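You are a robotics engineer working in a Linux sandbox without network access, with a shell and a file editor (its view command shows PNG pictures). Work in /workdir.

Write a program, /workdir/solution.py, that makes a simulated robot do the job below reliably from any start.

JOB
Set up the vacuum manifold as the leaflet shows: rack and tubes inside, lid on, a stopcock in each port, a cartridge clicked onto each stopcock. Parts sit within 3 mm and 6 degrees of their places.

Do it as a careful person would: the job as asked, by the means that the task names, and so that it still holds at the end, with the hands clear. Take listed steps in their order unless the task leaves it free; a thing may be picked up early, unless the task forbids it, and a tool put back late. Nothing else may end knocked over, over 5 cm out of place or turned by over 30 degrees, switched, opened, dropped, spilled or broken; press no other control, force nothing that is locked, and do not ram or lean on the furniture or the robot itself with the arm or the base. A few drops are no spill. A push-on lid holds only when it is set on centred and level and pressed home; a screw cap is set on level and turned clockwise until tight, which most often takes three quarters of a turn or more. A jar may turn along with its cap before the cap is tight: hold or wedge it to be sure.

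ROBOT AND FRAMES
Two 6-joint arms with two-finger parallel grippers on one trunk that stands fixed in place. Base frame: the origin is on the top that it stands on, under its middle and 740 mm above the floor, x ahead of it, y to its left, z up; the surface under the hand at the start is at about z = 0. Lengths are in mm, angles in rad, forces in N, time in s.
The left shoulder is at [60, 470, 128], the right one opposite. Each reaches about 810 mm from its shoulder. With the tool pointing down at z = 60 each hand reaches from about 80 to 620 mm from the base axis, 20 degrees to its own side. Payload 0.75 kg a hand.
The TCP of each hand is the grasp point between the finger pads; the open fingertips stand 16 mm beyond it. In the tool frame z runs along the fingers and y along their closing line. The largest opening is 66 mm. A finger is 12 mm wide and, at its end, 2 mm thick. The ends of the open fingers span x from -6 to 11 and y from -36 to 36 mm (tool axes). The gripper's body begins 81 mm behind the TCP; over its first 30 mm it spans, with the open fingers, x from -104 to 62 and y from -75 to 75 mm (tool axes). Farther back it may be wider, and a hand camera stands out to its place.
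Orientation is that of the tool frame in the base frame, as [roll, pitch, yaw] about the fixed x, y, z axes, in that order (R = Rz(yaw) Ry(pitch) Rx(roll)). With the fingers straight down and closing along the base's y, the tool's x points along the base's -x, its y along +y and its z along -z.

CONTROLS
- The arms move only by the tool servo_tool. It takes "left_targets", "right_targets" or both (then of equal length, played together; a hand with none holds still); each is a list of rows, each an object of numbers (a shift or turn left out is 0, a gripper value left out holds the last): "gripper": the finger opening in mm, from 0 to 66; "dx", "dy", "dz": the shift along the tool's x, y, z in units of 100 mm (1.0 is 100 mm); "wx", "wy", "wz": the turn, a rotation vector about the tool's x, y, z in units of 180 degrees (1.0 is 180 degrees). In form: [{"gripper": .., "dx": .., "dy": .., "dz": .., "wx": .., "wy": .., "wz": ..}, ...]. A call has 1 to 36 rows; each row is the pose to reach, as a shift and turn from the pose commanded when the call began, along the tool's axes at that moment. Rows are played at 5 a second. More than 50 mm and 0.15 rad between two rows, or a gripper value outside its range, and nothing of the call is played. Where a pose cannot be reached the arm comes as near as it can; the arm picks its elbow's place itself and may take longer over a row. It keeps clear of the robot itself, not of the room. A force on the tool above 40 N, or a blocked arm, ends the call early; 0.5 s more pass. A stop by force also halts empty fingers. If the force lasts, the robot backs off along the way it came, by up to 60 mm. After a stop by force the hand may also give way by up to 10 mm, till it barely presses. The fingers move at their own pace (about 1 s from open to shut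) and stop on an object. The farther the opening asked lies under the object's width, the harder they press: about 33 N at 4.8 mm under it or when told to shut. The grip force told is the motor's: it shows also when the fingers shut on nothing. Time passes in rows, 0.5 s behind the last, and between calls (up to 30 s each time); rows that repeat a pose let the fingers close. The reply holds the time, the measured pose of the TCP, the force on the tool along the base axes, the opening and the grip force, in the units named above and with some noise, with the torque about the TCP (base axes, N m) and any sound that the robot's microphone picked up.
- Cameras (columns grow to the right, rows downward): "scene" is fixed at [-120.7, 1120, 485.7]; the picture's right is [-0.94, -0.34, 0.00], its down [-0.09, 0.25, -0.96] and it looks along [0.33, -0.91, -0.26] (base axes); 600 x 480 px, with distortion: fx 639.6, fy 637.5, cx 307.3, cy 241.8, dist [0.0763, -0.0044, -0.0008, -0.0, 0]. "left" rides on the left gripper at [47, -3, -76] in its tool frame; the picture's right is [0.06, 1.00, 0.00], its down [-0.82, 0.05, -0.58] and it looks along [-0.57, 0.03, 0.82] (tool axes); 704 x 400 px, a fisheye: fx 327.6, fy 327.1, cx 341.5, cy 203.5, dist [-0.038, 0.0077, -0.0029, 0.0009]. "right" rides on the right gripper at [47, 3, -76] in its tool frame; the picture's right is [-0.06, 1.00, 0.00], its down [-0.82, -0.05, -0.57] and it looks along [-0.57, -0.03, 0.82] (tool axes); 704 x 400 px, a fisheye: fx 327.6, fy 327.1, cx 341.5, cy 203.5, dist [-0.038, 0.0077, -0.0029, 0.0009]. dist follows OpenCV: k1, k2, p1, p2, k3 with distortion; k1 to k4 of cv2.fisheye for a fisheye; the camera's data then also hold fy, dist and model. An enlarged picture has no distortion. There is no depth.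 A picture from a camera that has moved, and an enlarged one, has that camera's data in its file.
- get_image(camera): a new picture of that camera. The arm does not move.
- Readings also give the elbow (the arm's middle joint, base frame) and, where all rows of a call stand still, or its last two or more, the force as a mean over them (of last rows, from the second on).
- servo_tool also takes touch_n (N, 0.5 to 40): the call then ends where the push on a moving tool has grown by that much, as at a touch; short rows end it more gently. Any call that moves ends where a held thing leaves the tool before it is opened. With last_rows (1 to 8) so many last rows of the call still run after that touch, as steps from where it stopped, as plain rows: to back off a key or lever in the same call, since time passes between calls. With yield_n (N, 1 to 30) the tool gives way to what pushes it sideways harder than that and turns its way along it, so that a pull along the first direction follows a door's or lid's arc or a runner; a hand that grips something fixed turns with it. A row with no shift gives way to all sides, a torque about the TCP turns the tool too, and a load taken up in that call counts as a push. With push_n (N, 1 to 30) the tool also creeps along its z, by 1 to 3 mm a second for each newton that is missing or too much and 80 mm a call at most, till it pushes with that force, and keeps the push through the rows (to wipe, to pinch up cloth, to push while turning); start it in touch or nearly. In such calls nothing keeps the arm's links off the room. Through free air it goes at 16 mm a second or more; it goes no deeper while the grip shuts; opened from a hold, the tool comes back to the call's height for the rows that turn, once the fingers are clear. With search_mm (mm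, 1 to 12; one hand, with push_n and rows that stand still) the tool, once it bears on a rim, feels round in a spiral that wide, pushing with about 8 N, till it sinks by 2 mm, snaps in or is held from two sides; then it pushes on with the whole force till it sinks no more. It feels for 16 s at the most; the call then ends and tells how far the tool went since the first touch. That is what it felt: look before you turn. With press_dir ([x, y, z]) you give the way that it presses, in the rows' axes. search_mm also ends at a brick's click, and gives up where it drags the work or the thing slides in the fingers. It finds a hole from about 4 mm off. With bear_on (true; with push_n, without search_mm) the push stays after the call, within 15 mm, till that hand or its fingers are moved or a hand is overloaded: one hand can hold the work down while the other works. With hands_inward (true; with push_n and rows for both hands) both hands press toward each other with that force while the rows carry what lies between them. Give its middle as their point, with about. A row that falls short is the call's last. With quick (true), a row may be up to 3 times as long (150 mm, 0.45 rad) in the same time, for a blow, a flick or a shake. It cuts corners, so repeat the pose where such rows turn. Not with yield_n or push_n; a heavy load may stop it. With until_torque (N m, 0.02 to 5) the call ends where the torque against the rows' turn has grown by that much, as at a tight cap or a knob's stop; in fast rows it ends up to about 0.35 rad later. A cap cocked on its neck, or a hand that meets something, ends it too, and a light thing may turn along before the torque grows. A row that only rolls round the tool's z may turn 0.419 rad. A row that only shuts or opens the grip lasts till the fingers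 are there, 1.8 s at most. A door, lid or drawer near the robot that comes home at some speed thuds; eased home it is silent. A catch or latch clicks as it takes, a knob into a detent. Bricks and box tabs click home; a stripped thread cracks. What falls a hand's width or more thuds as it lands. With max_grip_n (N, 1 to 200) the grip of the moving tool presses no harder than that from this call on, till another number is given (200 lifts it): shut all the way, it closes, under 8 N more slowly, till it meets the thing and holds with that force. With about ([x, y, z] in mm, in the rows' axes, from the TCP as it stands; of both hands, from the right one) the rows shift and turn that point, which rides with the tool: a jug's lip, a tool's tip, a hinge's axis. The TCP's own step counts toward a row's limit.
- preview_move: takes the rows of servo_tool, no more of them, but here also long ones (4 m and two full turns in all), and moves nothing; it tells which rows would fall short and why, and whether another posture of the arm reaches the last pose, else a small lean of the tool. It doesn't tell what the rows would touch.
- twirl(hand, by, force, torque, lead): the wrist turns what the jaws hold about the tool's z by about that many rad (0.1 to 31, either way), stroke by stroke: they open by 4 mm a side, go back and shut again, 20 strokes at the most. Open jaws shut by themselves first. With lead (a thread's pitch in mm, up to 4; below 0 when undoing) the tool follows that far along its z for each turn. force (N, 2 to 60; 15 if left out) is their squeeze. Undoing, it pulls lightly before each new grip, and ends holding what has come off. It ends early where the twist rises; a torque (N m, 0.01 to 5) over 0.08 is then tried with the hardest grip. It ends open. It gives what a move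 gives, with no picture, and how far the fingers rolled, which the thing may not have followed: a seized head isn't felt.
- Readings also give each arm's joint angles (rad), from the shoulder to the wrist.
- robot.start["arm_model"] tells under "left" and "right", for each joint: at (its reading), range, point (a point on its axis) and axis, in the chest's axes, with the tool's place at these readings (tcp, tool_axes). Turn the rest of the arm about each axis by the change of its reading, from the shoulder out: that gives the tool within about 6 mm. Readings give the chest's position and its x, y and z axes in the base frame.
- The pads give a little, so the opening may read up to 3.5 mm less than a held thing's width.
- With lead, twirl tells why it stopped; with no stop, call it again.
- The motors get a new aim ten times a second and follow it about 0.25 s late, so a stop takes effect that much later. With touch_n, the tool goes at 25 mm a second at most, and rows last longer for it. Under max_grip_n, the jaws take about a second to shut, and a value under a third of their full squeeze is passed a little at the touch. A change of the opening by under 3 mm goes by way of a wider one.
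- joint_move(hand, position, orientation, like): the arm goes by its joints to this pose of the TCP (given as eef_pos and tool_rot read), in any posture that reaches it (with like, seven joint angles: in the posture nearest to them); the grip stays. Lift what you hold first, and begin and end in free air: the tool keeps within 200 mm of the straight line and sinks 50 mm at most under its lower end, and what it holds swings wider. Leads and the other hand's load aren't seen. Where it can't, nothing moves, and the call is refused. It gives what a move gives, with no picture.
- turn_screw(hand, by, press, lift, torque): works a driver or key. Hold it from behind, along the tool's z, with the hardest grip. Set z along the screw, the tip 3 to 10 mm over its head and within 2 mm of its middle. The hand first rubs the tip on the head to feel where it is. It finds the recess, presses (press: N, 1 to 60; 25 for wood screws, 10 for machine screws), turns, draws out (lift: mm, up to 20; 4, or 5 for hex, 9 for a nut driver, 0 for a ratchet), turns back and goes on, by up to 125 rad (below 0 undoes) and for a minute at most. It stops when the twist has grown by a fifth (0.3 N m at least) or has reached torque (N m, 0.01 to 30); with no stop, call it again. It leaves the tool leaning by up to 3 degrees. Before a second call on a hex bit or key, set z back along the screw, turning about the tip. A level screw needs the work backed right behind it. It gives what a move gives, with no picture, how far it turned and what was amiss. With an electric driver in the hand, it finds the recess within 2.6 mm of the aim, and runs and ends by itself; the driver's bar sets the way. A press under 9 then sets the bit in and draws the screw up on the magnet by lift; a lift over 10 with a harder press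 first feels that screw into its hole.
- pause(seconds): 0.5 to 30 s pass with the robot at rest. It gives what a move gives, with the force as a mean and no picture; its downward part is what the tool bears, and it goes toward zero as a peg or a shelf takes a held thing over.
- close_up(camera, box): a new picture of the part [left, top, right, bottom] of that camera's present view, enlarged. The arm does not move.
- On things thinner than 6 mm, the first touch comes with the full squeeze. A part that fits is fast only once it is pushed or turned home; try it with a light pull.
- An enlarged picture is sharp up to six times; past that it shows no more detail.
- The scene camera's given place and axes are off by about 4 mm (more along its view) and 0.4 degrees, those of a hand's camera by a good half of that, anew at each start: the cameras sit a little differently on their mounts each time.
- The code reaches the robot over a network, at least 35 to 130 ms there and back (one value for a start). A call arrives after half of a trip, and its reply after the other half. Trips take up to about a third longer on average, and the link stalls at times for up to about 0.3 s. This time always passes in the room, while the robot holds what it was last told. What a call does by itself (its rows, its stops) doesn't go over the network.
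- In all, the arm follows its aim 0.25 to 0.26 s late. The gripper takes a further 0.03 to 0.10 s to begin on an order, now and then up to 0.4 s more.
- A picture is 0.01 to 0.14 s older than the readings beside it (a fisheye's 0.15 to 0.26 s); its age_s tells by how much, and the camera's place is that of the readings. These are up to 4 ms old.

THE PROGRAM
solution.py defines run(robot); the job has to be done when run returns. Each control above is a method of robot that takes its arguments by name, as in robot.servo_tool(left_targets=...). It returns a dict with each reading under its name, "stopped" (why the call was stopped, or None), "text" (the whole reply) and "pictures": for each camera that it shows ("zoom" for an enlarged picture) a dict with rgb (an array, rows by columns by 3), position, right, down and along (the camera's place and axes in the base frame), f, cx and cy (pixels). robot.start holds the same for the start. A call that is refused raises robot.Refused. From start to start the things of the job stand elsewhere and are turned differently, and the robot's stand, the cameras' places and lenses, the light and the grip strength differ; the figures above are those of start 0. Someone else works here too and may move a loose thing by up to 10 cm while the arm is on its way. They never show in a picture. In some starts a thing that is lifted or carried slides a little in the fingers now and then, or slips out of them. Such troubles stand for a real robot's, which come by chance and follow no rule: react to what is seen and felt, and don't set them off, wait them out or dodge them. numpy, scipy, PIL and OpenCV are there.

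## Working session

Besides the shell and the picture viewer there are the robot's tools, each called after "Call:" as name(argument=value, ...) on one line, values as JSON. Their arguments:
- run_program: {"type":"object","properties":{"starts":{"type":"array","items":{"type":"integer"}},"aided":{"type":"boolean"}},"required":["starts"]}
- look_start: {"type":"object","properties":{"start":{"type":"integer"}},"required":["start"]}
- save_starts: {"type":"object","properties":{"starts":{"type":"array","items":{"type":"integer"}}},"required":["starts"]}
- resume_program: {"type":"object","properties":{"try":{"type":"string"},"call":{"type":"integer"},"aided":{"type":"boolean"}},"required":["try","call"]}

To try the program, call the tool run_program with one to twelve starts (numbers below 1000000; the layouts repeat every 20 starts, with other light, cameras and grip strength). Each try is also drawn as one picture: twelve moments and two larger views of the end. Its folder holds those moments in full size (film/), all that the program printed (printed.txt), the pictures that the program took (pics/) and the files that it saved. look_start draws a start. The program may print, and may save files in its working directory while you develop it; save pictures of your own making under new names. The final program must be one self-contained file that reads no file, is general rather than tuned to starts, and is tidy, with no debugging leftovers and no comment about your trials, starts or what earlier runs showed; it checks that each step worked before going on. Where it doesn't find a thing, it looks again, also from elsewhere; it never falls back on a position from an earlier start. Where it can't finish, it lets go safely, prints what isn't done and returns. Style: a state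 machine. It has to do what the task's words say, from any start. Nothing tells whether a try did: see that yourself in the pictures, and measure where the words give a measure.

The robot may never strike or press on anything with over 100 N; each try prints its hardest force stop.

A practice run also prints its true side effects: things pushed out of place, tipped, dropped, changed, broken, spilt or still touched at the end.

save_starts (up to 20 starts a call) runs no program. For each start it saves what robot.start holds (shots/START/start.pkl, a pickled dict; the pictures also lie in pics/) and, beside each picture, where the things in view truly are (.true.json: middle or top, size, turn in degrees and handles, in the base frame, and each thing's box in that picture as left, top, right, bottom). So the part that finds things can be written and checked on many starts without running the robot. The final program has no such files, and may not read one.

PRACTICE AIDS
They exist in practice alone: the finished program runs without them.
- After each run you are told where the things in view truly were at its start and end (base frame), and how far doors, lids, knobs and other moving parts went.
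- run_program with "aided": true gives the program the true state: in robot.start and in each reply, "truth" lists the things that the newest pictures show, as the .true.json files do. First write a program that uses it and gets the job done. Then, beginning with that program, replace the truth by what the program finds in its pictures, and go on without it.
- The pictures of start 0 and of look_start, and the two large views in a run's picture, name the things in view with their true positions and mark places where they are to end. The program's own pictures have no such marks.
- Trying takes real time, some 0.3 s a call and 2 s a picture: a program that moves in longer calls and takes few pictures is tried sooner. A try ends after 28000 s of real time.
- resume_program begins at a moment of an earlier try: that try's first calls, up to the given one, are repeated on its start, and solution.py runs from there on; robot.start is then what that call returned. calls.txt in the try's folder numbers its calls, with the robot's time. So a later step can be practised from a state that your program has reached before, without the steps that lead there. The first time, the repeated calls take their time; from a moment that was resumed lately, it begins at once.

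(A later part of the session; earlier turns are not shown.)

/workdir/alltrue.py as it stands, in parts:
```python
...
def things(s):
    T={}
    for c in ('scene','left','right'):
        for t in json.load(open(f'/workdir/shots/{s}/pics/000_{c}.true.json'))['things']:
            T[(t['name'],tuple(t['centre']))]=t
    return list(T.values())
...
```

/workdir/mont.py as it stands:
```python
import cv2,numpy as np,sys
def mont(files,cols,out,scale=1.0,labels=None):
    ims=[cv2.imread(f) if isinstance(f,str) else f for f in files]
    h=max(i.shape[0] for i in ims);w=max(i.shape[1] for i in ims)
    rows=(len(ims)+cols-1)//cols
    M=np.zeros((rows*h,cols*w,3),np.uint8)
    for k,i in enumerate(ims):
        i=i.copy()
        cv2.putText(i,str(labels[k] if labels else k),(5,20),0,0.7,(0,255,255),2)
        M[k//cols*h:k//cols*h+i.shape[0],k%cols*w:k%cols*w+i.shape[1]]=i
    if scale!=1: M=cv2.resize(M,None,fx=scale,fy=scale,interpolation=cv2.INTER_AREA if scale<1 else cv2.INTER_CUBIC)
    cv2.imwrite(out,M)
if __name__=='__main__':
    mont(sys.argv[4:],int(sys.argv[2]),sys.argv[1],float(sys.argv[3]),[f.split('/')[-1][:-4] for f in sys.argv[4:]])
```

```bash
cd /workdir; cat src/g_plan.py src/h_eye.py dv.py t5.py alltrue.py solution.py; cat /tmp/a.py
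```

```text
# ---------------------------------------------------------------- keeping clear

ROOM = [Block((-900, -900, -99), (999, 999, 0)), Block((-900, -900, 0), (999, -598, 2000)),
        Block((738, -900, 0), (999, 999, 2000)), *POLE,
        *(solid for x, y, _ in SHOULDERS.values() for solid in (
            post(112, 0, 22, at=(x, y)), post(72, 0, 170, at=(x, y)), slab(70, 60, 0, 80, at=(x - 120, y))))]
ELSEWHERE = {'left': Block((-900, -900, 0), (999, -330, 2000)), 'right': Block((-900, 330, 0), (999, 999, 2000))}
LIMBS = ((1, Rod((0, 0, 0), (0, 0, 300), 30)), (2, Rod((0, 0, 0), (0, 0, 270), 20)))
BALLS = np.array([  # frame, x, y, z, radius
    *((6, 0, y, -85, 29) for y in (-54, -18, 18, 54)), (6, 47, 0, -78, 21), (6, -88, 0, -122, 29), (6, -55, 0, -125, 29),
    (6, 0, 0, -130, 40), (6, 0, 0, -165, 38), (6, 0, 0, -200, 38), *((2, 0, 0, z, 34) for z in range(50, 300, 50)),
    (2, 0, 0, 0, 55), *((1, 0, 0, z, 32) for z in (150, 200, 250, 300))], float)


def finger_balls(gap):
    back = np.array([1, 4, 9, 15, 23, 33, 45, 60])
    radius = np.minimum(1 + .165 * back, 11)
    return np.array([(6, 2.5 + across * (6 + .36 * d - r), side * (gap / 2 + r), 16 - d, r)
                     for d, r in zip(back, radius) for across in (-1, 0, 1) for side in (-1, 1)])


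def clearance(arm, q, gap, skip=(), load=None, clutter=True):
    """For each set of joint angles, the room round the arm and its load (30 at most)."""
    balls = np.r_[BALLS, finger_balls(gap)]
    if load:
        low, high = load.box.corners[[0, -1]]
        lattice = grid(*(np.linspace(a, b, int((b - a) / 25) + 2) for a, b in zip(low, high)))
        balls = np.r_[balls, [(6, *point, 0) for point in carry(load.local, lattice)]]
    F = frames(arm.side, q)
    points = np.concatenate([carry(F[i], balls[balls[:, 0] == i, 1:4]) for i in (6, 2, 1)], 1)
    radii = np.concatenate([balls[balls[:, 0] == i, 4] for i in (6, 2, 1)])
    room = np.minimum(points[..., 2] - radii - arm.world.clutter * clutter, 30)
    room[:, -4:] = 30
    for i, limb in LIMBS:
        hand = carry(inverse(F[i]), points[:, :7]).reshape(-1, 3)
        room[:, :7] = np.minimum(room[:, :7], limb.distance(hand).reshape(-1, 7) - radii[:7] + 12)
    points, radii, room = points.reshape(-1, 3), np.tile(radii, len(q)), room.ravel()
    groups = [(np.eye(4), solid, [solid]) for solid in ROOM + [ELSEWHERE[arm.side]]]
    groups += [(inverse(thing.pose), thing.box, thing.solids) for thing in arm.world.things
               if thing not in skip and not isinstance(thing.parent, Arm)]
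    for back, box, solids in groups:
        local = carry(back, points)
        near = np.flatnonzero(box.distance(local) - radii < room)
        for solid in solids if len(near) else ():
            if not (isinstance(solid, Rod) and solid.length < .1):
                room[near] = np.minimum(room[near], solid.distance(local[near]) - radii[near])
    return room.reshape(len(q), -1).min(1)


def route(arm, goal, gap):
    """A clear joint path to the goal, by way of places above or behind its ends."""
    def ways_out(q):
        T = frames(arm.side, q)[6]
        shifts = [up * Z - back * T[:3, 2] for up, back in ((50, 0), (120, 0), (200, 0), (0, 70), (90, 60), (0, 150))]
        out = joints(arm.side, pose(shifts) @ T)
        raised = [np.r_[q[0], lean, elbow, q[3:]] for lean, elbow in ((-.3, 1.5), (-.1, .9), (q[1] - .4, q[2]))]
        return [q, *out[within(out)], *(r for r in raised if within(r))]

    ends = np.array([arm.q, goal])
    tips, rooms = frames(arm.side, ends)[6, :, :3, 3], clearance(arm, ends, gap, load=arm.held)
    starts, finishes = ways_out(ends[0]), ways_out(ends[1])
    stops = starts + finishes

    @lru_cache(None)
    def clear(i, j):
        q = dense(arm.side, [stops[i], stops[j]], 12, .1)
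        away = norm(frames(arm.side, q)[6, :, None, :3, 3] - tips)
        return (clearance(arm, q, gap, load=arm.held) > np.minimum((rooms - 1 + .08 * away).min(1), 18)).all()

    def length(way):
        return sum(norm((stops[i] - stops[j]) * (2, 2, 2, 1, 1, .5)) + .1 * (i != j) for i, j in zip(way, way[1:]))

    last = len(starts)
    for way in sorted(((0, i, j, last) for i in range(last) for j in range(last, len(stops))), key=length):
        if all(i == j or clear(i, j) for i, j in (way[:2], way[2:], way[1:3])):
            return [stops[j] for i, j in zip(way, way[1:]) if i != j]
    return None


def viewpoints(arm, targets, distance, yaws, tilts, aside):
    """Joint angles at which the camera has the targets that far away, and that far aside of the tool's z."""
    T = pointing(yaws, tilts)
    T[:, :3, 3] = targets - place(T, arm.mount[:3, 3] + distance * np.array([-np.sin(aside), 0, np.cos(aside)]))
    q = joints(arm.side, T)
    q = q[within(q)]
    return q[clearance(arm, q, OPEN, load=arm.held) > 20] if len(q) else q


# ---------------------------------------------------------------- going about and looking

class Hands:
    """Both arms, of which one works at a time."""

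    def __init__(self, robot):
        self.world = World()
        self.arms = [Arm(self.world, robot, side) for side in SHOULDERS]
        self.cells = grid(np.arange(0, 730, 35), np.arange(-570, 500, 35), [15])
        self.unseen = np.exp(-((self.cells[:, 0] - 330) / 500) ** 2 - ((self.cells[:, 1] + 50) / 600) ** 2)

    def park(self, arm):
        q = joints(arm.side, pose((300, SHOULDERS[arm.side][1], 330)) @ pointing(0, 0))
        if norm(arm.q - q) > .1:
            self.go(arm, q, False)

    def go(self, arm, q, alone=True):
        if alone:
            self.park(next(other for other in self.arms if other is not arm))
        path = route(arm, q, arm.gap)
        if path is None:
            raise Trouble(f'no clear way for the {arm.side} arm')
        arm.follow(path)

    def sight(self, arm, q, points):
        """How well each point would show from these joint angles, from 0 to 1."""
        T = frames(arm.side, q)[6]
        C = T @ arm.lens.local
        seen = carry(inverse(C), points)
        shows = (np.abs(arm.fisheye(seen) - arm.extent / 2).max(1) < arm.extent[1] / 2 - 15) & (seen[:, 2] > 60)
        shows &= first_hit(jaws(arm.gap), arm.lens.local[:3, 3], carry(inverse(T), points), -4) > 1
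        shows[shows] = ~self.world.hidden(C[:3, 3], points[shows])
        return shows * np.clip(1.3 * unit(C[:3, 3] - points)[:, 2], 0, 1) * np.minimum(560 / norm(seen), 1) ** 2

    def visit(self, targets, distance, worth, tilts=(-55, 35)):
        """Goes to the view of one of the targets that is worth most for the way to it."""
        options = []
        for arm in self.arms:
            q = viewpoints(arm, targets[RANDOM.integers(len(targets), size=500)], distance,
                           RANDOM.uniform(-np.pi, np.pi, 500), RANDOM.uniform(*tilts, 500) * DEG, 22 * DEG)
            options += [(worth(arm, q) / (8 + norm(q - arm.q)), arm, q) for q in q[:30]]
        for _, arm, q in sorted(options, key=lambda option: -option[0])[:8]:
            if route(arm, q, arm.gap) is not None:
                self.go(arm, q)
                return arm
        raise Trouble('no view can be reached')

    def survey(self):
        """Looks from high up at what has been seen least."""
        targets = self.cells[RANDOM.choice(len(self.cells), 100, p=self.unseen / self.unseen.sum())]
        arm = self.visit(targets, 520, lambda arm, q: self.unseen @ self.sight(arm, q, self.cells))
        self.unseen *= 1 - .8 * self.sight(arm, arm.q, self.cells)
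        picture = arm.close_up([place(arm.lens.pose, Z)], 200)
        for thing in sorted(self.world.things, key=lambda thing: -thing.box.size):
            if thing.kind in BIG:
                self.world.track(picture, thing)
        self.world.discover(picture)
import json,pickle,glob,sys,time
for _f in sorted(glob.glob('/workdir/src/[a-y]_*.py')): exec(compile(open(_f).read(),_f,'exec'))
from mont import mont
import lib
np.set_printoptions(precision=2,suppress=True,linewidth=200)
def load(f):
    p=json.load(open(f[:-4]+'.json'));p['rgb']=cv2.imread(f)[...,::-1].copy();return p
def edger(solids,pic,px=5):
    return lambda M: outline(solids,inverse(M)[:3,3],max(px*norm(M[:3,3])/pic.f,.3))
def overlay(rgb,pic,items,k=1.,crop=False,gamma=1):
    img=(255*(rgb[...,::-1]/255.)**gamma).astype(np.uint8);img=cv2.resize(img,None,fx=k,fy=k,interpolation=cv2.INTER_CUBIC if k>1 else cv2.INTER_AREA);al=[]
    for it in items:
        solids,M=it[:2];col=it[2] if len(it)>2 else (0,255,0)
        P=outline(solids,inverse(M)[:3,3],max(5*norm(M[:3,3])/pic.f/k,.2))[0];u=pic.pixels(carry(M,P));u=(u[pic.shows(u)]+.5)*k-.5;al.append(u)
        for p in u: cv2.circle(img,(int(p[0]*16),int(p[1]*16)),10,col,-1,cv2.LINE_AA,4)
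    if crop and len(np.concatenate(al)):
        u=np.concatenate(al);a=np.maximum(u.min(0)-25,0).astype(int);b=(u.max(0)+25).astype(int);img=img[a[1]:b[1],a[0]:b[0]]
    return img
def shape(make,p0,views,iters=4,prior=.05,verbose=False):
    "views: dicts pic,M,S,(M0),(args); joint refinement of shape parameters"
    from scipy.spatial import cKDTree
    p=np.array(p0,float)
    for it in range(iters):
        A=np.eye(len(p))*prior;b=prior*(np.array(p0)-p)
        for v in views:
            pic=v['pic'];mk=lambda p:make(*p,**v.get('args',{}));sol=mk(p);M0=v.get('M0',v['M'])
            F=Fit(pic,edger(sol,pic),v['M'],M0,v['S'],(6,3,2))
            if not F.count: continue
            M=v['M']=F.M;v['fit']=F;eye=inverse(M)[:3,3]
            P,T,S,C=edger(sol,pic)(M);Q=carry(M,P);at=pic.pixels(Q);k=pic.shows(at);P,T,S,C,Q,at=P[k],T[k],S[k],C[k],Q[k],at[k]
            al=unit(pic.pixels(carry(M,P+.1*T))-at);n=al[:,::-1]*[-1,1];n*=np.sign(((pic.pixels(carry(M,P+.1*S))-at)*n).sum(1))[:,None]
            off,st=Fit.peaks(pic,at,al,n,C,8);sg=3 if it<iters-2 else 1.5;w=st/(1+(off/sg)**2)**2;j=w.argmax(1);r=np.arange(len(P));w=w[r,j];e=off[r,j]
            sl=np.c_[n,-(n*Q[:,:2]).sum(1)/Q[:,2]]*pic.f/Q[:,2:];J=np.c_[sl,np.cross(Q-M[:3,3],sl)];Js=[]
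            def cloud(sol):
                E=[x for s in sol for x in s.edges(eye,.25)];return np.concatenate([x[0] for x in E]),np.concatenate([x[1] for x in E])
            for i in range(len(p)):
                pp=p.copy();pp[i]+=.1;Pc,Tc=cloud(mk(pp));jj=cKDTree(Pc).query(P)[1];d=Pc[jj]-P;d-=(d*Tc[jj]).sum(1)[:,None]*Tc[jj];d[norm(d)>.4]=0;d[norm(d)<.006]=0
                Js.append(((d@M[:3,:3].T)*sl).sum(1)/.1)
            Js=np.array(Js).T;W=w*.15;Si=np.linalg.inv(v['S']);Hi=np.linalg.inv((J.T*W)@J+Si);B=(Js.T*W)@J
            A+=(Js.T*W)@Js-B@Hi@B.T;b+=(Js.T*W)@e-B@Hi@((J.T*W)@e-Si@between(M0,M))
        p+=np.linalg.solve(A,b)
        if verbose: print(p)
    return p,np.sqrt(np.diag(np.linalg.inv(A)))
class Fake:
    def __init__(s,st): s.start=pickle.load(open(f'/workdir/shots/{st%20}/start.pkl','rb'))
COL={'tank':(0,255,0),'rack':(0,255,255),'lid':(0,0,255),'tube tray':(255,0,255),'parts tray':(255,255,0),'tube':(0,128,255),'stopcock':(255,0,0),'cartridge':(0,0,255),'leaflet':(0,200,0),'fingertips':(0,255,0)}
def draw(rgb,pic,w,k=1.,gamma=.8,only=None):
    img=(255*(rgb[...,::-1]/255.)**gamma).astype(np.uint8);img=cv2.resize(img,None,fx=k,fy=k,interpolation=cv2.INTER_CUBIC if k>1 else cv2.INTER_AREA)
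    for t in w.things:
        M=t.seen_from(pic.arm.lens)[0]
        if M[2,3]<20 or (only and t.kind not in only) or w.share(pic,t.kind,M,t)==0: continue
        P=w.edges(pic,t.kind,t)(M)[0];u=pic.pixels(carry(M,P));u=(u[pic.shows(u)]+.5)*k-.5
        for p in u[::1 if k>.8 else 2]: cv2.circle(img,(int(p[0]*16),int(p[1]*16)),10,COL[t.kind],-1,cv2.LINE_AA,4)
    return img
from t4 import *
def side_of(p,arms):
    C=camera_pose(p);best=None
    for a in arms:
        q=joints(a.side,C@inverse(a.mount))
        if within(q): best=a if best is None else None
    return best
def replay(run,verbose=True,n=99):
    st=int(run.split('start')[1]);h=Hands(Fake(st));w=h.world;V=[]
    sides=pickle.load(open(f'runs/{run}/log.pkl','rb')) if run[:3]=='016' else ['left']*3+['right']*5
    for sd,f in list(zip(sides,pics(run)))[:n]:
        p=load(f);a=h.arms[sd=='right'];a.gap=66;t=time.time();pic=a.develop(p)
        r=[(th.kind[:6],w.track(pic,th)) for th in sorted(w.things,key=lambda t:-t.box.size)];k=len(w.things)
        w.discover(pic)
        if verbose: print(f[-12:-9],[f'{k}{"+" if v else "-"}' for k,v in r if v is not None],'new',[t.kind for t in w.things[k:] if t.kind!='tube'],round(time.time()-t,1))
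        V.append((a,p,pic))
    o=''
    for t in things(st%20):
        if t['name'] in NM:
            th=w.the(NM[t['name']])
            if th: W=th.pose;o+=f"{th.kind} {(place(W,(0,-10*(th.kind=='tank'),0))-(*t['centre'][:2],t['foot_top_z'][0])).round(1)} {(heading(W[:3,0])/DEG-t['yaw']+90)%360-90:.1f} | "
            else: o+=t['name']+' MISSING | '
    print(run,o,[(k,w.the(k).pose[:3,3].round(0).tolist(),round(heading(w.the(k).pose[:3,0])/DEG)) for k in BIG if w.the(k) and k not in NM.values()])
    return h,V
def again(a,p,pic): a.reading=joints(a.side,camera_pose(p)@inverse(a.mount));return a.lens.pose
if __name__=='__main__':
    for r in sys.argv[1:]: replay(r,len(sys.argv)<3)
import json,pickle
def things(s):
    T={}
    for c in ('scene','left','right'):
        for t in json.load(open(f'/workdir/shots/{s}/pics/000_{c}.true.json'))['things']:
            T[(t['name'],tuple(t['centre']))]=t
    return list(T.values())
if __name__=='__main__':
  for s in range(20):
    d=pickle.load(open(f'/workdir/shots/{s}/start.pkl','rb'))
    p=d['pictures']['scene']
    print('==',s,p['position'],p['f'],p['rgb'].shape,d['pictures']['left']['f'],d['left_eef_pos'],d['right_eef_pos'])
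    by={}
    for t in things(s): by.setdefault(t['name'],[]).append(t)
    for n,l in by.items():
        print('  ',n,l[0]['size'],' '.join('(%d,%d,%d|%d,%d)'%(*t['centre'],t['yaw'],t['tilt']) for t in l))
import sys; sys.path.insert(0,'/workdir')
from dv import *
import os
from alltrue import things
def run(robot):
    h=Hands(robot);w=h.world;log=[]
    ROOM.append(Block((470,-230,0),(760,230,275),top=(610,-230,760,230)))
    st=int(os.getcwd().split('start')[1]);T=things(st%20)
    for t in T:
        k={'vacuum tank':'tank','collection rack':'rack','manifold lid':'lid','collection tube':'tube'}.get(t['name'])
        if k: w.add(k,None,pose((*t['centre'][:2],t['foot_top_z'][0]),Z*t['yaw']*DEG)@pose((0,10*(k=='tank'),0)),spread(1,.5))
    for a in h.arms: a.wake();h.park(a)
    w.clutter=110
    def orbit(kind,d,views):
        th=w.the(kind)
        for az,el in views:
            want=th.pose[:3,:3]@np.array([np.cos(az*DEG)*np.cos(el*DEG),np.sin(az*DEG)*np.cos(el*DEG),np.sin(el*DEG)]);pts=carry(th.pose,th.box.corners*.95)
            def worth(a,q):
                C=frames(a.side,q)[6]@a.mount
                return np.exp(12*unit(C[:3,3]-th.middle)@want)*(.01+(h.sight(a,q,pts+(C[:3,3]-pts)*.5)>0).mean()**4)
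            try: h.visit(np.array([th.middle]),d,worth,(-70,60)).close_up(pts,8)
            except Trouble as e: print(e)
    orbit('tank',320,((-90,30),(-50,45),(-130,45),(-90,65),(0,85),(0,50),(180,50),(90,50)))
import sys; sys.path.insert(0,'/workdir')
from t5 import *
LEAN=turned(X,60*DEG)
ROWS=((54.5,194,.335,1),(-151,79,.326,1),(-48.5,80,.262,1),(-48.5,92.5,.262,-1),(53,109,.33,-1))
DOTS=carry(LEAN,[(u+k*x,v-.27*k*x,0) for u,v,k,_ in ROWS for x in SLOTS]);SIGN=np.repeat([r[3] for r in ROWS],6)
def find(pic,C):
    light,red,_=np.moveaxis(pic.levels[0],-1,0);tint=red/(light+15);tint=(cv2.GaussianBlur(tint,(0,0),1)-cv2.GaussianBlur(tint,(0,0),7))*(pic.free>0)
    v,u=np.nonzero((tint==cv2.dilate(tint,np.ones((5,5))))&(tint>.06));k=np.argsort(-tint[v,u])[:80];rays=pic.rays(np.c_[u,v][k])@C[:3,:3].T
    turns=turned(Z,np.arange(0,360,4)*DEG);poses=[]
    for dot in DOTS[2:18:6]:
        at=C[:3,3]+rays*(dot[2]-C[2,3])/np.minimum(rays[:,2:],-.01);at=at[ON_TABLE.distance(at*(1,1,0))<0]
        poses.append((pose(at)[:,None]@turns@pose(-dot)).reshape(-1,4,4))
    poses=np.concatenate(poses)
    if not len(poses): return np.eye(4),0,0
    img=np.dstack([tint]*3).astype(np.float32)
    def score(P): 
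        at=pic.pixels(carry(inverse(C)@P,DOTS));return np.tanh(sample(img,at)[...,0]*SIGN/.06)*pic.shows(at)
    for r in (6,4,2,1):
        best=poses[np.argsort(-score(poses).sum(1))[:20]];poses=np.r_[best,nudged(best+np.zeros((60,1,1,1)),scatter(spread((r,r,r/2),(r/8,r/8,r/3)),(60,len(best)))).reshape(-1,4,4)]
    s=score(poses).sum(1);i=s.argmax();return poses[i],s[i],pic.shows(pic.pixels(carry(inverse(C)@poses[i],DOTS))).sum()
for run in ['016_start44','016_start42']+[f'011_start{s}' for s in (40,46,48,52,55,58)]:
    st=int(run.split('start')[1]);h=Hands(Fake(st));w=h.world;o=''
    sides=pickle.load(open(f'runs/{run}/log.pkl','rb')) if run[:3]=='016' else ['left']*3+['right']*5
    for sd,f in list(zip(sides,pics(run)))[:7]:
        p=load(f);a=h.arms[sd=='right'];a.gap=66;pic=a.develop(p);C=a.lens.pose;t=time.time()
        W,s,n=find(pic,C);ok=abs(heading(W[:3,0])/DEG+90)<8 and abs(W[1,3])<35
        o+=f'{s:.0f}/{n} '+(f'[{W[0,3]:.0f} {W[1,3]:.0f} {heading(W[:3,0])/DEG:.0f}]' if ok else 'x')+' | '
    print(run,o,round(time.time()-t,2))
```

View /workdir/start0/pics/000_scene.png

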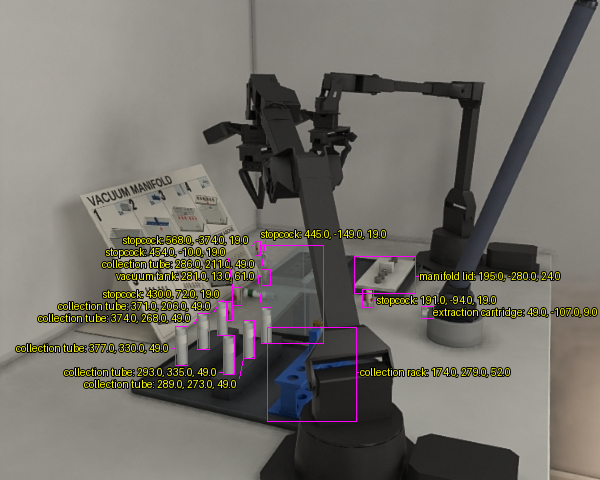

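```bash
cd /workdir; python3 /tmp/a.py; cat t4.py | head -30; ls runs; ls runs/016_start42 runs/016_start42/pics | head -40; python3 alltrue.py | head -60
```

```text
016_start44 22/30 [541 -21 -85] | 25/27 [521 16 -91] | 25/30 [523 14 -90] | 14/30 x | 10/12 x | 19/30 [547 -34 -84] | 8/19 x |  0.1
016_start42 22/29 [526 -6 -89] | 17/26 x | 28/30 [525 -3 -90] | 17/24 x | 24/24 [530 -2 -90] | 23/24 [527 -2 -91] | 7/30 x |  0.11
011_start40 15/29 x | 13/24 x | 29/30 [494 2 -93] | 24/24 [477 30 -85] | 11/13 x | 22/30 [451 -12 -86] | 11/21 x |  0.17
011_start46 17/30 x | 13/24 x | 19/24 x | 17/29 x | 7/30 x | 19/20 x | 11/20 x |  0.12
011_start48 17/30 x | 14/30 x | 23/24 x | 19/20 x | 7/18 x | 12/17 [572 -22 -90] | 7/30 x |  0.09
011_start52 17/18 [538 21 -89] | 12/18 x | 28/30 [521 15 -88] | 24/24 x | 12/22 x | 15/22 [518 -1 -89] | 11/23 x |  0.17
011_start55 14/30 x | 12/24 x | 26/26 x | 18/18 x | 9/24 x | 21/24 x | 11/23 x |  0.11
011_start58 13/24 x | 9/18 x | 24/30 [424 -21 -91] | 23/30 [426 12 -90] | 7/30 x | 18/29 [423 31 -89] | 11/13 [430 20 -90] |  0.18
from t3 import *
def pics(*r): return sorted(sum([glob.glob(f'runs/{x}/pics/*zoom.png') for x in r],[]))
def go(kind,name,files,mk,n=12,it=7,out='v/a.png',k=1):
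    SHAPES[kind]=mk();template.cache_clear()
    V=[v for v in gather(kind,name,files) if v['q']>.5][:n]
    p,sd=shape(mk,mk.__defaults__,V,it);print(dict(zip(mk.__code__.co_varnames,p.round(1).tolist())),sd,[round(float(v['fit'].matched),2) for v in V]);show(V,mk,p,6,k,out);return V
if __name__=='__main__':
    def mk(b=10,top=121,ix=102,iy=36,bx=-86,bz=26,hr=7,hl=52,br=3.5,gx=86,gz=40,gr=18,gl=60,lx=40):
        return [slab(112,46,0,b,'dark',False),*(Block((-112,min(s*iy,s*46),b),(112,max(s*iy,s*46),top),'glass') for s in(-1,1)),*(Block((min(s*ix,s*112),-iy,b),(max(s*ix,s*112),iy,top),'glass') for s in(-1,1)),
          Rod((bx,-46,bz),(bx,-hl,bz),hr,'brass'),Rod((bx,-hl,bz),(bx,-66,bz),br,'brass'),Rod((gx,-46,gz),(gx,-gl,gz),gr,'white'),Block((-lx,-46.3,1.5),(lx,-46,8.5),'white',False)]
    go('tank','vacuum tank',pics('018*'),mk)
002_start1
003_start4
004_start2
005_start1
005_start10
005_start13
005_start2
005_start22
005_start33
006_start13
007_start1
008_start1
008_start2
008_start21
009_start2
010_start2
011_start40
011_start42
011_start44
011_start46
011_start48
011_start52
011_start55
011_start58
012_start41
013_start41
014_start42
014_start44
015_start42
015_start44
016_start42
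016_start44
017_start41
017_start44
018_start41
018_start44
runs/016_start42:
calls.txt
film
film.png
log.pkl
pics
printed.txt
solution.py

runs/016_start42/pics:
000_left.json
000_left.png
000_right.json
000_right.png
000_scene.json
000_scene.png
006_zoom.json
006_zoom.png
010_zoom.json
010_zoom.png
013_zoom.json
013_zoom.png
018_zoom.json
018_zoom.png
020_zoom.json
020_zoom.png
023_zoom.json
023_zoom.png
028_zoom.json
028_zoom.png
031_zoom.json
031_zoom.png
039_zoom.json
039_zoom.png
044_zoom.json
044_zoom.png
048_zoom.json
048_zoom.png
052_zoom.json
052_zoom.png
== 0 [-120.7 1120.   485.7] 639.6 (480, 600, 3) 327.6 [347.0, 62.3, 253.2] [329.1, -258.6, 255.4]
   vacuum tank [224.0, 112.0, 121.0] (281,13,61|-87,0)
   collection rack [198.0, 66.0, 96.0] (174,279,52|-93,0)
   collection tube [16.0, 16.0, 90.0] (293,335,49|-93,0) (289,273,49|-93,0) (286,211,49|-93,0) (377,330,49|-93,0) (374,268,49|-93,0) (371,206,49|-93,0)
   manifold lid [224.0, 92.0, 40.0] (195,-280,24|-90,0)
   stopcock [12.0, 20.0, 37.0] (430,72,19|-172,0) (405,-465,19|-166,0) (454,-10,19|162,0) (568,-374,19|-7,0) (191,-94,19|79,0) (445,-149,19|-94,0)
   extraction cartridge [20.0, 20.0, 74.0] (49,-107,9|-32,88)
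== 1 [ -65.   234.  1455.8] 639.6 (480, 600, 3) 327.6 [286.9, 27.6, 252.9] [308.3, -282.9, 322.5]
   vacuum tank [224.0, 112.0, 121.0] (334,-5,61|-87,0)
   collection rack [198.0, 66.0, 96.0] (155,2,48|-78,0)
   collection tube [16.0, 16.0, 90.0] (363,332,49|-89,0) (364,270,49|-89,0) (365,208,49|-89,0) (448,333,49|-89,0) (449,271,49|-89,0) (450,209,49|-89,0)
   manifold lid [224.0, 92.0, 40.0] (245,-280,24|-90,0)
   stopcock [12.0, 20.0, 37.0] (451,46,19|-142,0) (76,-149,19|59,0) (447,-127,19|83,0) (241,-36,19|27,0) (321,-284,23|68,0) (485,-334,23|-62,0)
   extraction cartridge [20.0, 20.0, 74.0] (446,109,9|-85,88)
== 2 [-200.5  301.1 1490. ] 639.6 (480, 600, 3) 327.6 [300.1, 470.6, 324.0] [292.1, -299.4, 331.7]
   vacuum tank [224.0, 112.0, 121.0] (190,-66,61|-174,0)
   collection rack [198.0, 66.0, 96.0] (250,270,52|-90,0)
   collection tube [16.0, 16.0, 90.0] (365,332,49|-90,0) (365,270,49|-90,0) (365,208,49|-90,0) (450,332,49|-90,0) (450,270,49|-90,0) (450,208,49|-90,0)
   manifold lid [224.0, 92.0, 40.0] (245,-280,24|-90,0)
   stopcock [12.0, 20.0, 37.0] (482,-42,19|29,0) (420,-30,19|145,0) (138,-303,5|-85,90) (131,-284,19|72,0) (332,-249,23|-17,0) (447,-467,19|56,0)
   extraction cartridge [20.0, 20.0, 74.0] (416,39,9|-5,88)
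== 3 [-168.9 1159.5 1266.1] 639.6 (480, 600, 3) 327.6 [287.8, 21.0, 252.7] [343.4, -238.0, 255.7]
   vacuum tank [224.0, 112.0, 121.0] (335,-5,61|-90,0)
   collection rack [198.0, 66.0, 96.0] (234,278,52|-97,0)
   collection tube [16.0, 16.0, 90.0] (356,325,49|-97,0) (348,263,49|-97,0) (340,202,49|-97,0) (440,314,49|-97,0) (432,252,49|-97,0) (424,191,49|-97,0)
   manifold lid [224.0, 92.0, 40.0] (245,-280,24|-90,0)
   stopcock [12.0, 20.0, 37.0] (214,46,19|-118,0) (485,-241,9|-92,90) (251,-3,19|38,0) (432,-129,19|-168,0) (349,-148,19|-32,0)
   extraction cartridge [20.0, 20.0, 74.0] (604,-295,9|-133,88) (433,-16,8|71,88)
== 4 [ -13.8    2.9 1100.5] 639.6 (480, 600, 3) 327.6 [286.4, 36.5, 254.1] [406.7, -361.3, 256.5]
   vacuum tank [224.0, 112.0, 121.0] (333,7,61|-173,0)
   collection rack [198.0, 66.0, 96.0] (181,258,52|-96,0)
   collection tube [16.0, 16.0, 90.0] (302,307,49|-96,0) (295,245,49|-96,0) (288,183,49|-96,0) (387,297,49|-96,0) (380,236,49|-96,0) (373,174,49|-96,0)
   manifold lid [224.0, 92.0, 40.0] (245,-280,24|-90,0)
   stopcock [12.0, 20.0, 37.0] (120,-135,19|-70,0) (531,-397,12|85,122) (411,-96,19|-167,0) (487,-26,19|-56,0) (406,-301,23|-155,0) (322,-156,19|-50,0)
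   extraction cartridge [20.0, 20.0, 74.0] (405,-242,12|-23,88)
== 5 [-283.1 -126.9 1537.3] 639.6 (480, 600, 3) 327.6 [300.2, 469.4, 324.2] [302.6, -442.5, 344.4]
   vacuum tank [224.0, 112.0, 121.0] (280,9,61|-89,0)
   collection rack [198.0, 66.0, 96.0] (184,273,52|-93,0)
   collection tube [16.0, 16.0, 90.0] (302,329,49|-93,0) (298,267,49|-93,0) (295,205,49|-93,0) (387,324,49|-93,0) (383,262,49|-93,0) (380,200,49|-93,0)
   manifold lid [224.0, 92.0, 40.0] (195,-280,24|-90,0)
   stopcock [12.0, 20.0, 37.0] (120,-13,19|52,0) (423,-22,19|-27,0) (434,-112,19|-177,0) (73,-213,19|-131,0) (174,-15,19|-160,0) (120,-212,19|-31,0)
   extraction cartridge [20.0, 20.0, 74.0] (378,-270,41|28,0)
== 6 [   5.2 -138.1 1191.9] 480.2 (480, 600, 3) 327.6 [395.6, 468.5, 248.1] [321.8, -266.8, 256.7]
   vacuum tank [224.0, 112.0, 121.0] (484,-46,61|101,0)
   collection rack [198.0, 66.0, 96.0] (302,215,52|-89,0)
   collection tube [16.0, 16.0, 90.0] (416,278,49|-89,0) (417,216,49|-89,0) (418,154,49|-89,0) (501,279,49|-89,0) (502,217,49|-89,0) (503,155,49|-89,0)
   manifold lid [224.0, 92.0, 40.0] (328,-335,24|93,0)
   stopcock [12.0, 20.0, 37.0] (361,-151,19|-26,0) (226,-312,19|136,0) (467,-519,19|177,0) (195,-265,19|-150,0) (502,-539,19|3,0) (563,-460,19|-105,0)
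   extraction cartridge [20.0, 20.0, 74.0] (322,-122,9|-176,88)
== 7 [  38.7  241.4 1113.9] 468.0 (480, 600, 3) 327.6 [395.8, 469.4, 299.3] [300.7, -291.1, 306.2]
   vacuum tank [224.0, 112.0, 121.0] (226,6,61|-60,0)
   collection rack [198.0, 66.0, 96.0] (252,269,52|-90,0)
   collection tube [16.0, 16.0, 90.0] (366,332,49|-90,0) (367,270,49|-90,0) (367,208,49|-90,0) (451,333,49|-90,0) (452,271,49|-90,0) (452,209,49|-90,0)
   manifold lid [224.0, 92.0, 40.0] (245,-280,24|-90,0)
   stopcock [12.0, 20.0, 37.0] (475,100,19|100,0) (546,-429,19|-5,0) (491,-128,19|95,0) (418,-149,12|76,105) (368,-68,19|-55,0) (498,-240,23|28,0)
   extraction cartridge [20.0, 20.0, 74.0] (461,-59,9|69,88)
== 8 [  92.1   71.8 1196.1] 518.0 (480, 600, 3) 327.6 [287.5, 23.9, 254.2] [338.2, -292.0, 286.4]
   vacuum tank [224.0, 112.0, 121.0] (417,-35,61|-18,0)
   collection rack [198.0, 66.0, 96.0] (277,233,52|-96,0)
   collection tube [16.0, 16.0, 90.0] (398,284,49|-96,0) (392,222,49|-96,0) (386,160,49|-96,0) (482,276,49|-96,0) (476,214,49|-96,0) (470,152,49|-96,0)
```

```bash
cd /workdir; sed -i "s/if ok else 'x')/if s>18 else 'x')/" /tmp/a.py; python3 /tmp/a.py; python3 mont.py v/a.png 4 0.75 shots/{6,8,12,15,1,4,9,18}/pics/000_scene.png
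```

```text
016_start44 22/30 [541 -21 -85] | 25/27 [521 16 -91] | 25/30 [523 14 -90] | 14/30 x | 10/12 x | 19/30 [547 -34 -84] | 8/19 x |  0.16
016_start42 22/29 [526 -6 -89] | 17/26 x | 28/30 [525 -3 -90] | 17/24 x | 24/24 [530 -2 -90] | 23/24 [527 -2 -91] | 7/30 x |  0.06
011_start40 15/29 x | 13/24 x | 29/30 [494 2 -93] | 24/24 [477 30 -85] | 11/13 x | 22/30 [451 -12 -86] | 11/21 x |  0.09
011_start46 17/30 x | 13/24 x | 19/24 [576 -76 -87] | 17/29 x | 7/30 x | 19/20 [567 -41 -85] | 11/20 x |  0.13
011_start48 17/30 x | 14/30 x | 23/24 [581 -54 -91] | 19/20 [547 -52 -92] | 7/18 x | 12/17 x | 7/30 x |  0.13
011_start52 17/18 x | 12/18 x | 28/30 [521 15 -88] | 24/24 [544 45 -87] | 12/22 x | 15/22 x | 11/23 x |  0.17
011_start55 14/30 x | 12/24 x | 26/26 [562 -51 -89] | 18/18 x | 9/24 x | 21/24 [575 -61 -91] | 11/23 x |  0.14
011_start58 13/24 x | 9/18 x | 24/30 [424 -21 -91] | 23/30 [426 12 -90] | 7/30 x | 18/29 x | 11/13 x |  0.12
```

View /workdir/v/a.png

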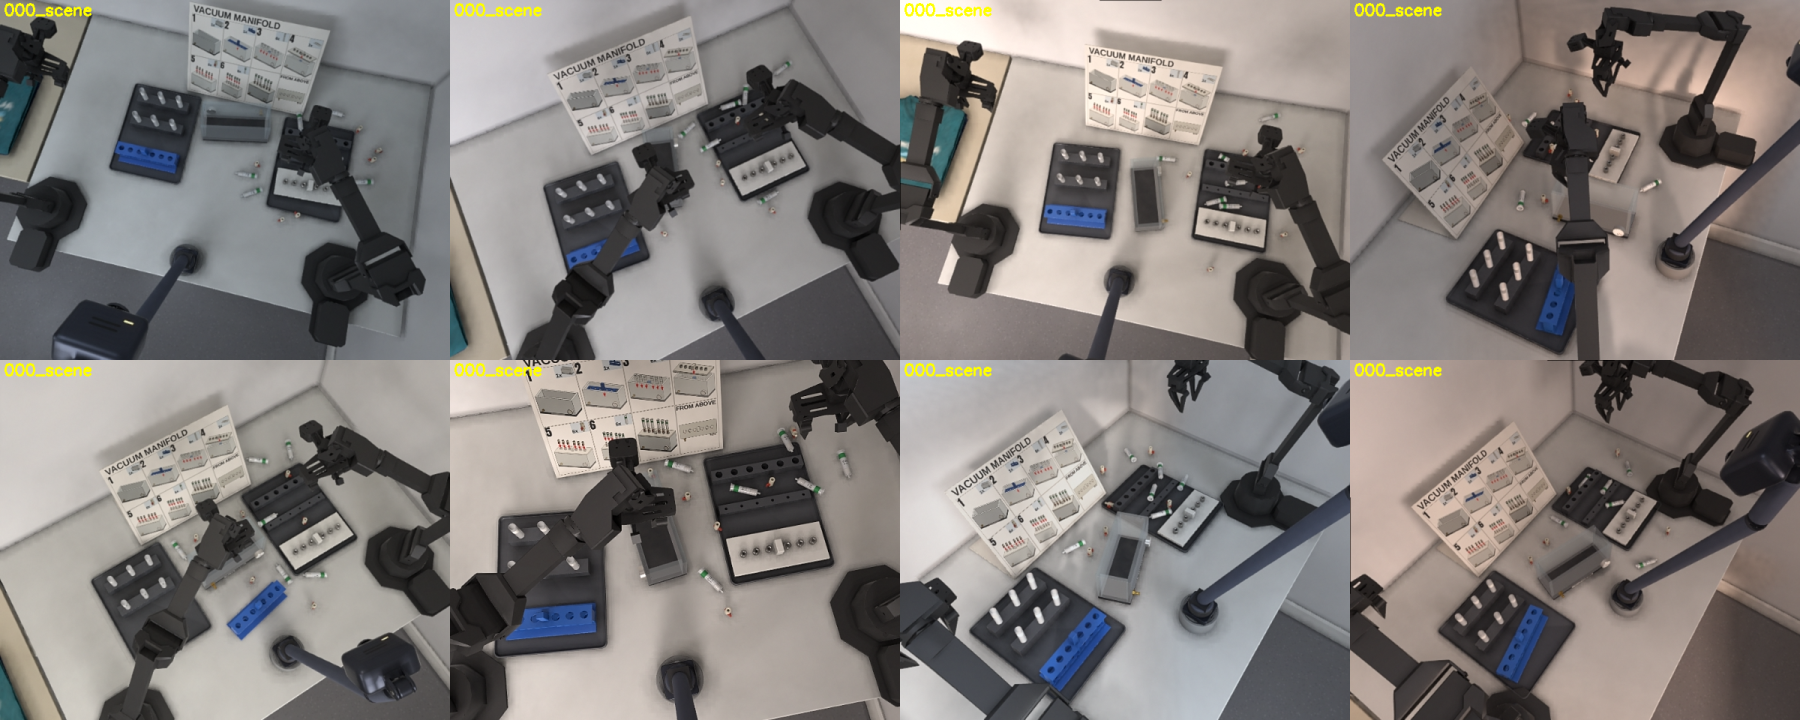

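```bash
cd /workdir; python3 - <<'E'
from alltrue import things
for s in range(20):
    print(s,[(t['name'][:12],t['centre'][:2],t['yaw']) for t in things(s) if t['name'] in('manifold lid','vacuum tank')])
E
ls runs/017_start41/pics/*zoom.png runs/012_start41/pics/*zoom.png runs/013_start41/pics/*zoom.png | wc -l; python3 mont.py v/a.png 6 0.4 runs/017_start41/pics/*zoom.png runs/013_start41/pics/*zoom.png
```

```text
0 [('vacuum tank', [281.0, 13.0], -87.0), ('manifold lid', [195.0, -280.0], -90.0)]
1 [('vacuum tank', [334.0, -5.0], -87.0), ('manifold lid', [245.0, -280.0], -90.0)]
2 [('vacuum tank', [190.0, -66.0], -174.0), ('manifold lid', [245.0, -280.0], -90.0)]
3 [('vacuum tank', [335.0, -5.0], -90.0), ('manifold lid', [245.0, -280.0], -90.0)]
4 [('vacuum tank', [333.0, 7.0], -173.0), ('manifold lid', [245.0, -280.0], -90.0)]
5 [('vacuum tank', [280.0, 9.0], -89.0), ('manifold lid', [195.0, -280.0], -90.0)]
6 [('vacuum tank', [484.0, -46.0], 101.0), ('manifold lid', [328.0, -335.0], 93.0)]
7 [('vacuum tank', [226.0, 6.0], -60.0), ('manifold lid', [245.0, -280.0], -90.0)]
8 [('vacuum tank', [417.0, -35.0], -18.0), ('manifold lid', [295.0, -330.0], -90.0)]
9 [('vacuum tank', [240.0, -11.0], -67.0), ('manifold lid', [195.0, -280.0], -90.0)]
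10 [('vacuum tank', [335.0, -5.0], -90.0), ('manifold lid', [245.0, -280.0], -90.0)]
11 [('vacuum tank', [335.0, -5.0], -90.0), ('manifold lid', [245.0, -280.0], -90.0)]
12 [('vacuum tank', [290.0, -43.0], 16.0), ('manifold lid', [245.0, -330.0], -90.0)]
13 [('vacuum tank', [322.0, 14.0], -94.0), ('manifold lid', [245.0, -280.0], -90.0)]
14 [('vacuum tank', [266.0, -11.0], 166.0), ('manifold lid', [245.0, -280.0], -90.0)]
15 [('vacuum tank', [253.0, -54.0], -176.0), ('manifold lid', [278.0, -313.0], -90.0)]
16 [('vacuum tank', [196.0, 2.0], -70.0), ('manifold lid', [241.0, -273.0], -90.0)]
17 [('vacuum tank', [304.0, 16.0], -87.0), ('manifold lid', [195.0, -280.0], -90.0)]
18 [('vacuum tank', [182.0, 6.0], -109.0), ('manifold lid', [145.0, -280.0], -90.0)]
19 [('vacuum tank', [216.0, 12.0], 166.0), ('manifold lid', [245.0, -280.0], -90.0)]
0ls: cannot access 'runs/017_start41/pics/*zoom.png': No such file or directory
ls: cannot access 'runs/012_start41/pics/*zoom.png': No such file or directory
ls: cannot access 'runs/013_start41/pics/*zoom.png': No such file or directory
[ WARN:0@0.031] global loadsave.cpp:275 findDecoder imread_('runs/017_start41/pics/*zoom.png'): can't open/read file: check file path/integrity
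[ WARN:0@0.031] global loadsave.cpp:275 findDecoder imread_('runs/013_start41/pics/*zoom.png'): can't open/read file: check file path/integrity
Traceback (most recent call last):
  File "/workdir/mont.py", line 14, in <module>
    mont(sys.argv[4:],int(sys.argv[2]),sys.argv[1],float(sys.argv[3]),[f.split('/')[-1][:-4] for f in sys.argv[4:]])
    ~~~~^^^^^^^^^^^^^^^^^^^^^^^^^^^^^^^^^^^^^^^^^^^^^^^^^^^^^^^^^^^^^^^^^^^^^^^^^^^^^^^^^^^^^^^^^^^^^^^^^^^^^^^^^^^^
  File "/workdir/mont.py", line 4, in mont
    h=max(i.shape[0] for i in ims);w=max(i.shape[1] for i in ims)
  File "/workdir/mont.py", line 4, in <genexpr>
    h=max(i.shape[0] for i in ims);w=max(i.shape[1] for i in ims)
          ^^^^^^^
AttributeError: 'NoneType' object has no attribute 'shape'
```

View /workdir/v/a.png

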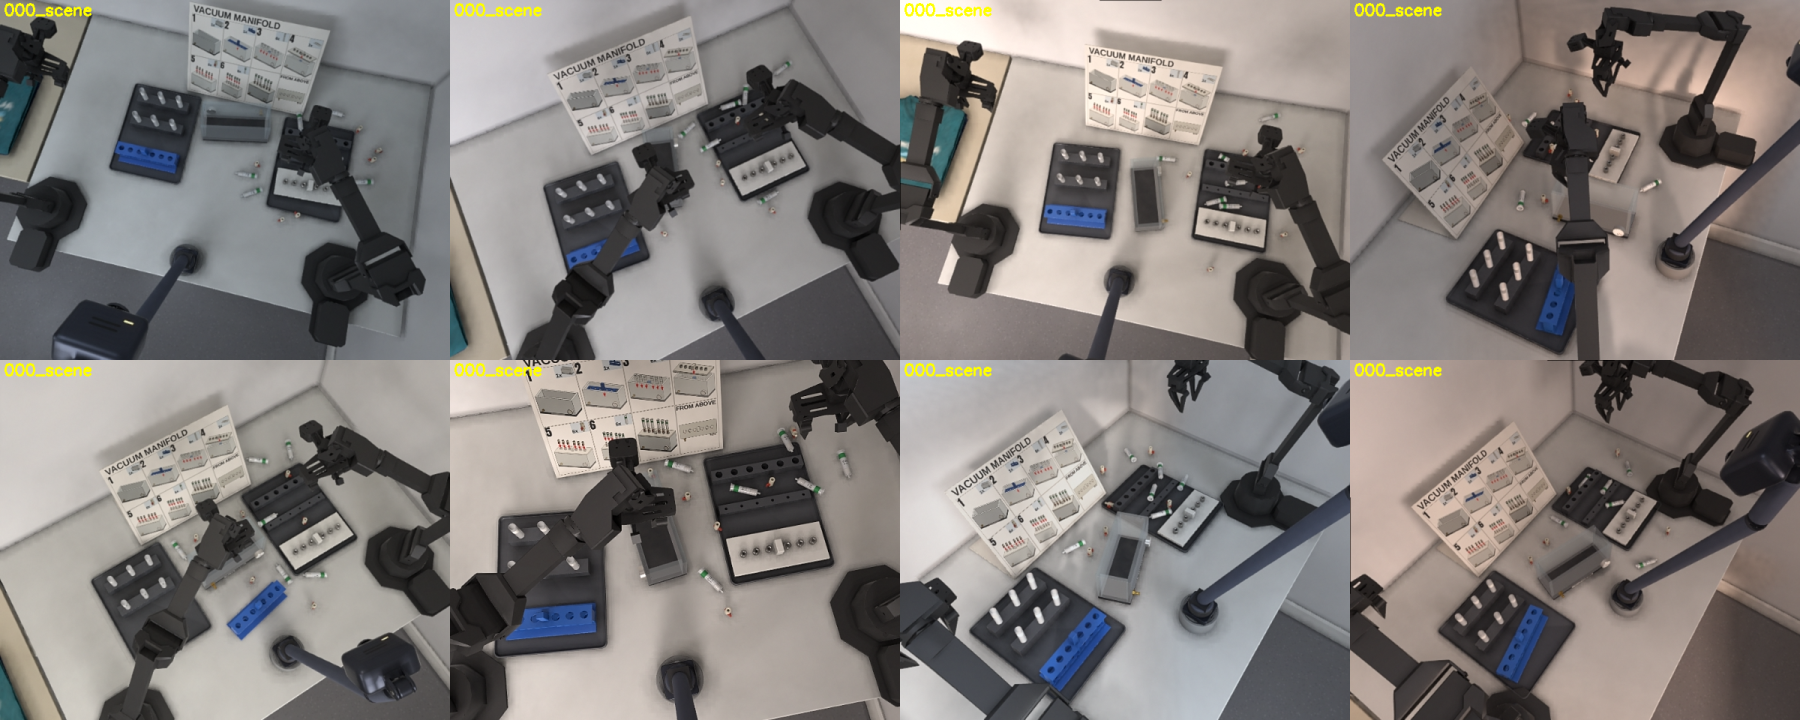

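```bash
cd /workdir; for r in runs/*; do echo -n "$r:$(ls $r/pics/*zoom.png 2>/dev/null | wc -l) "; done; python3 mont.py v/a.png 8 0.3 runs/016_start42/pics/*zoom.png runs/010_start2/pics/*zoom.png
```

```text
runs/002_start1:0 runs/003_start4:12 runs/004_start2:0 runs/005_start1:1 runs/005_start10:1 runs/005_start13:1 runs/005_start2:1 runs/005_start22:1 runs/005_start33:1 runs/006_start13:19 runs/007_start1:13 runs/008_start1:0 runs/008_start2:0 runs/008_start21:0 runs/009_start2:15 runs/010_start2:21 runs/011_start40:8 runs/011_start42:8 runs/011_start44:8 runs/011_start46:8 runs/011_start48:8 runs/011_start52:8 runs/011_start55:8 runs/011_start58:8 runs/012_start41:0 runs/013_start41:0 runs/014_start42:0 runs/014_start44:0 runs/015_start42:22 runs/015_start44:5 runs/016_start42:18 runs/016_start44:19 runs/017_start41:0 runs/017_start44:0 runs/018_start41:8 runs/018_start44:8 
```

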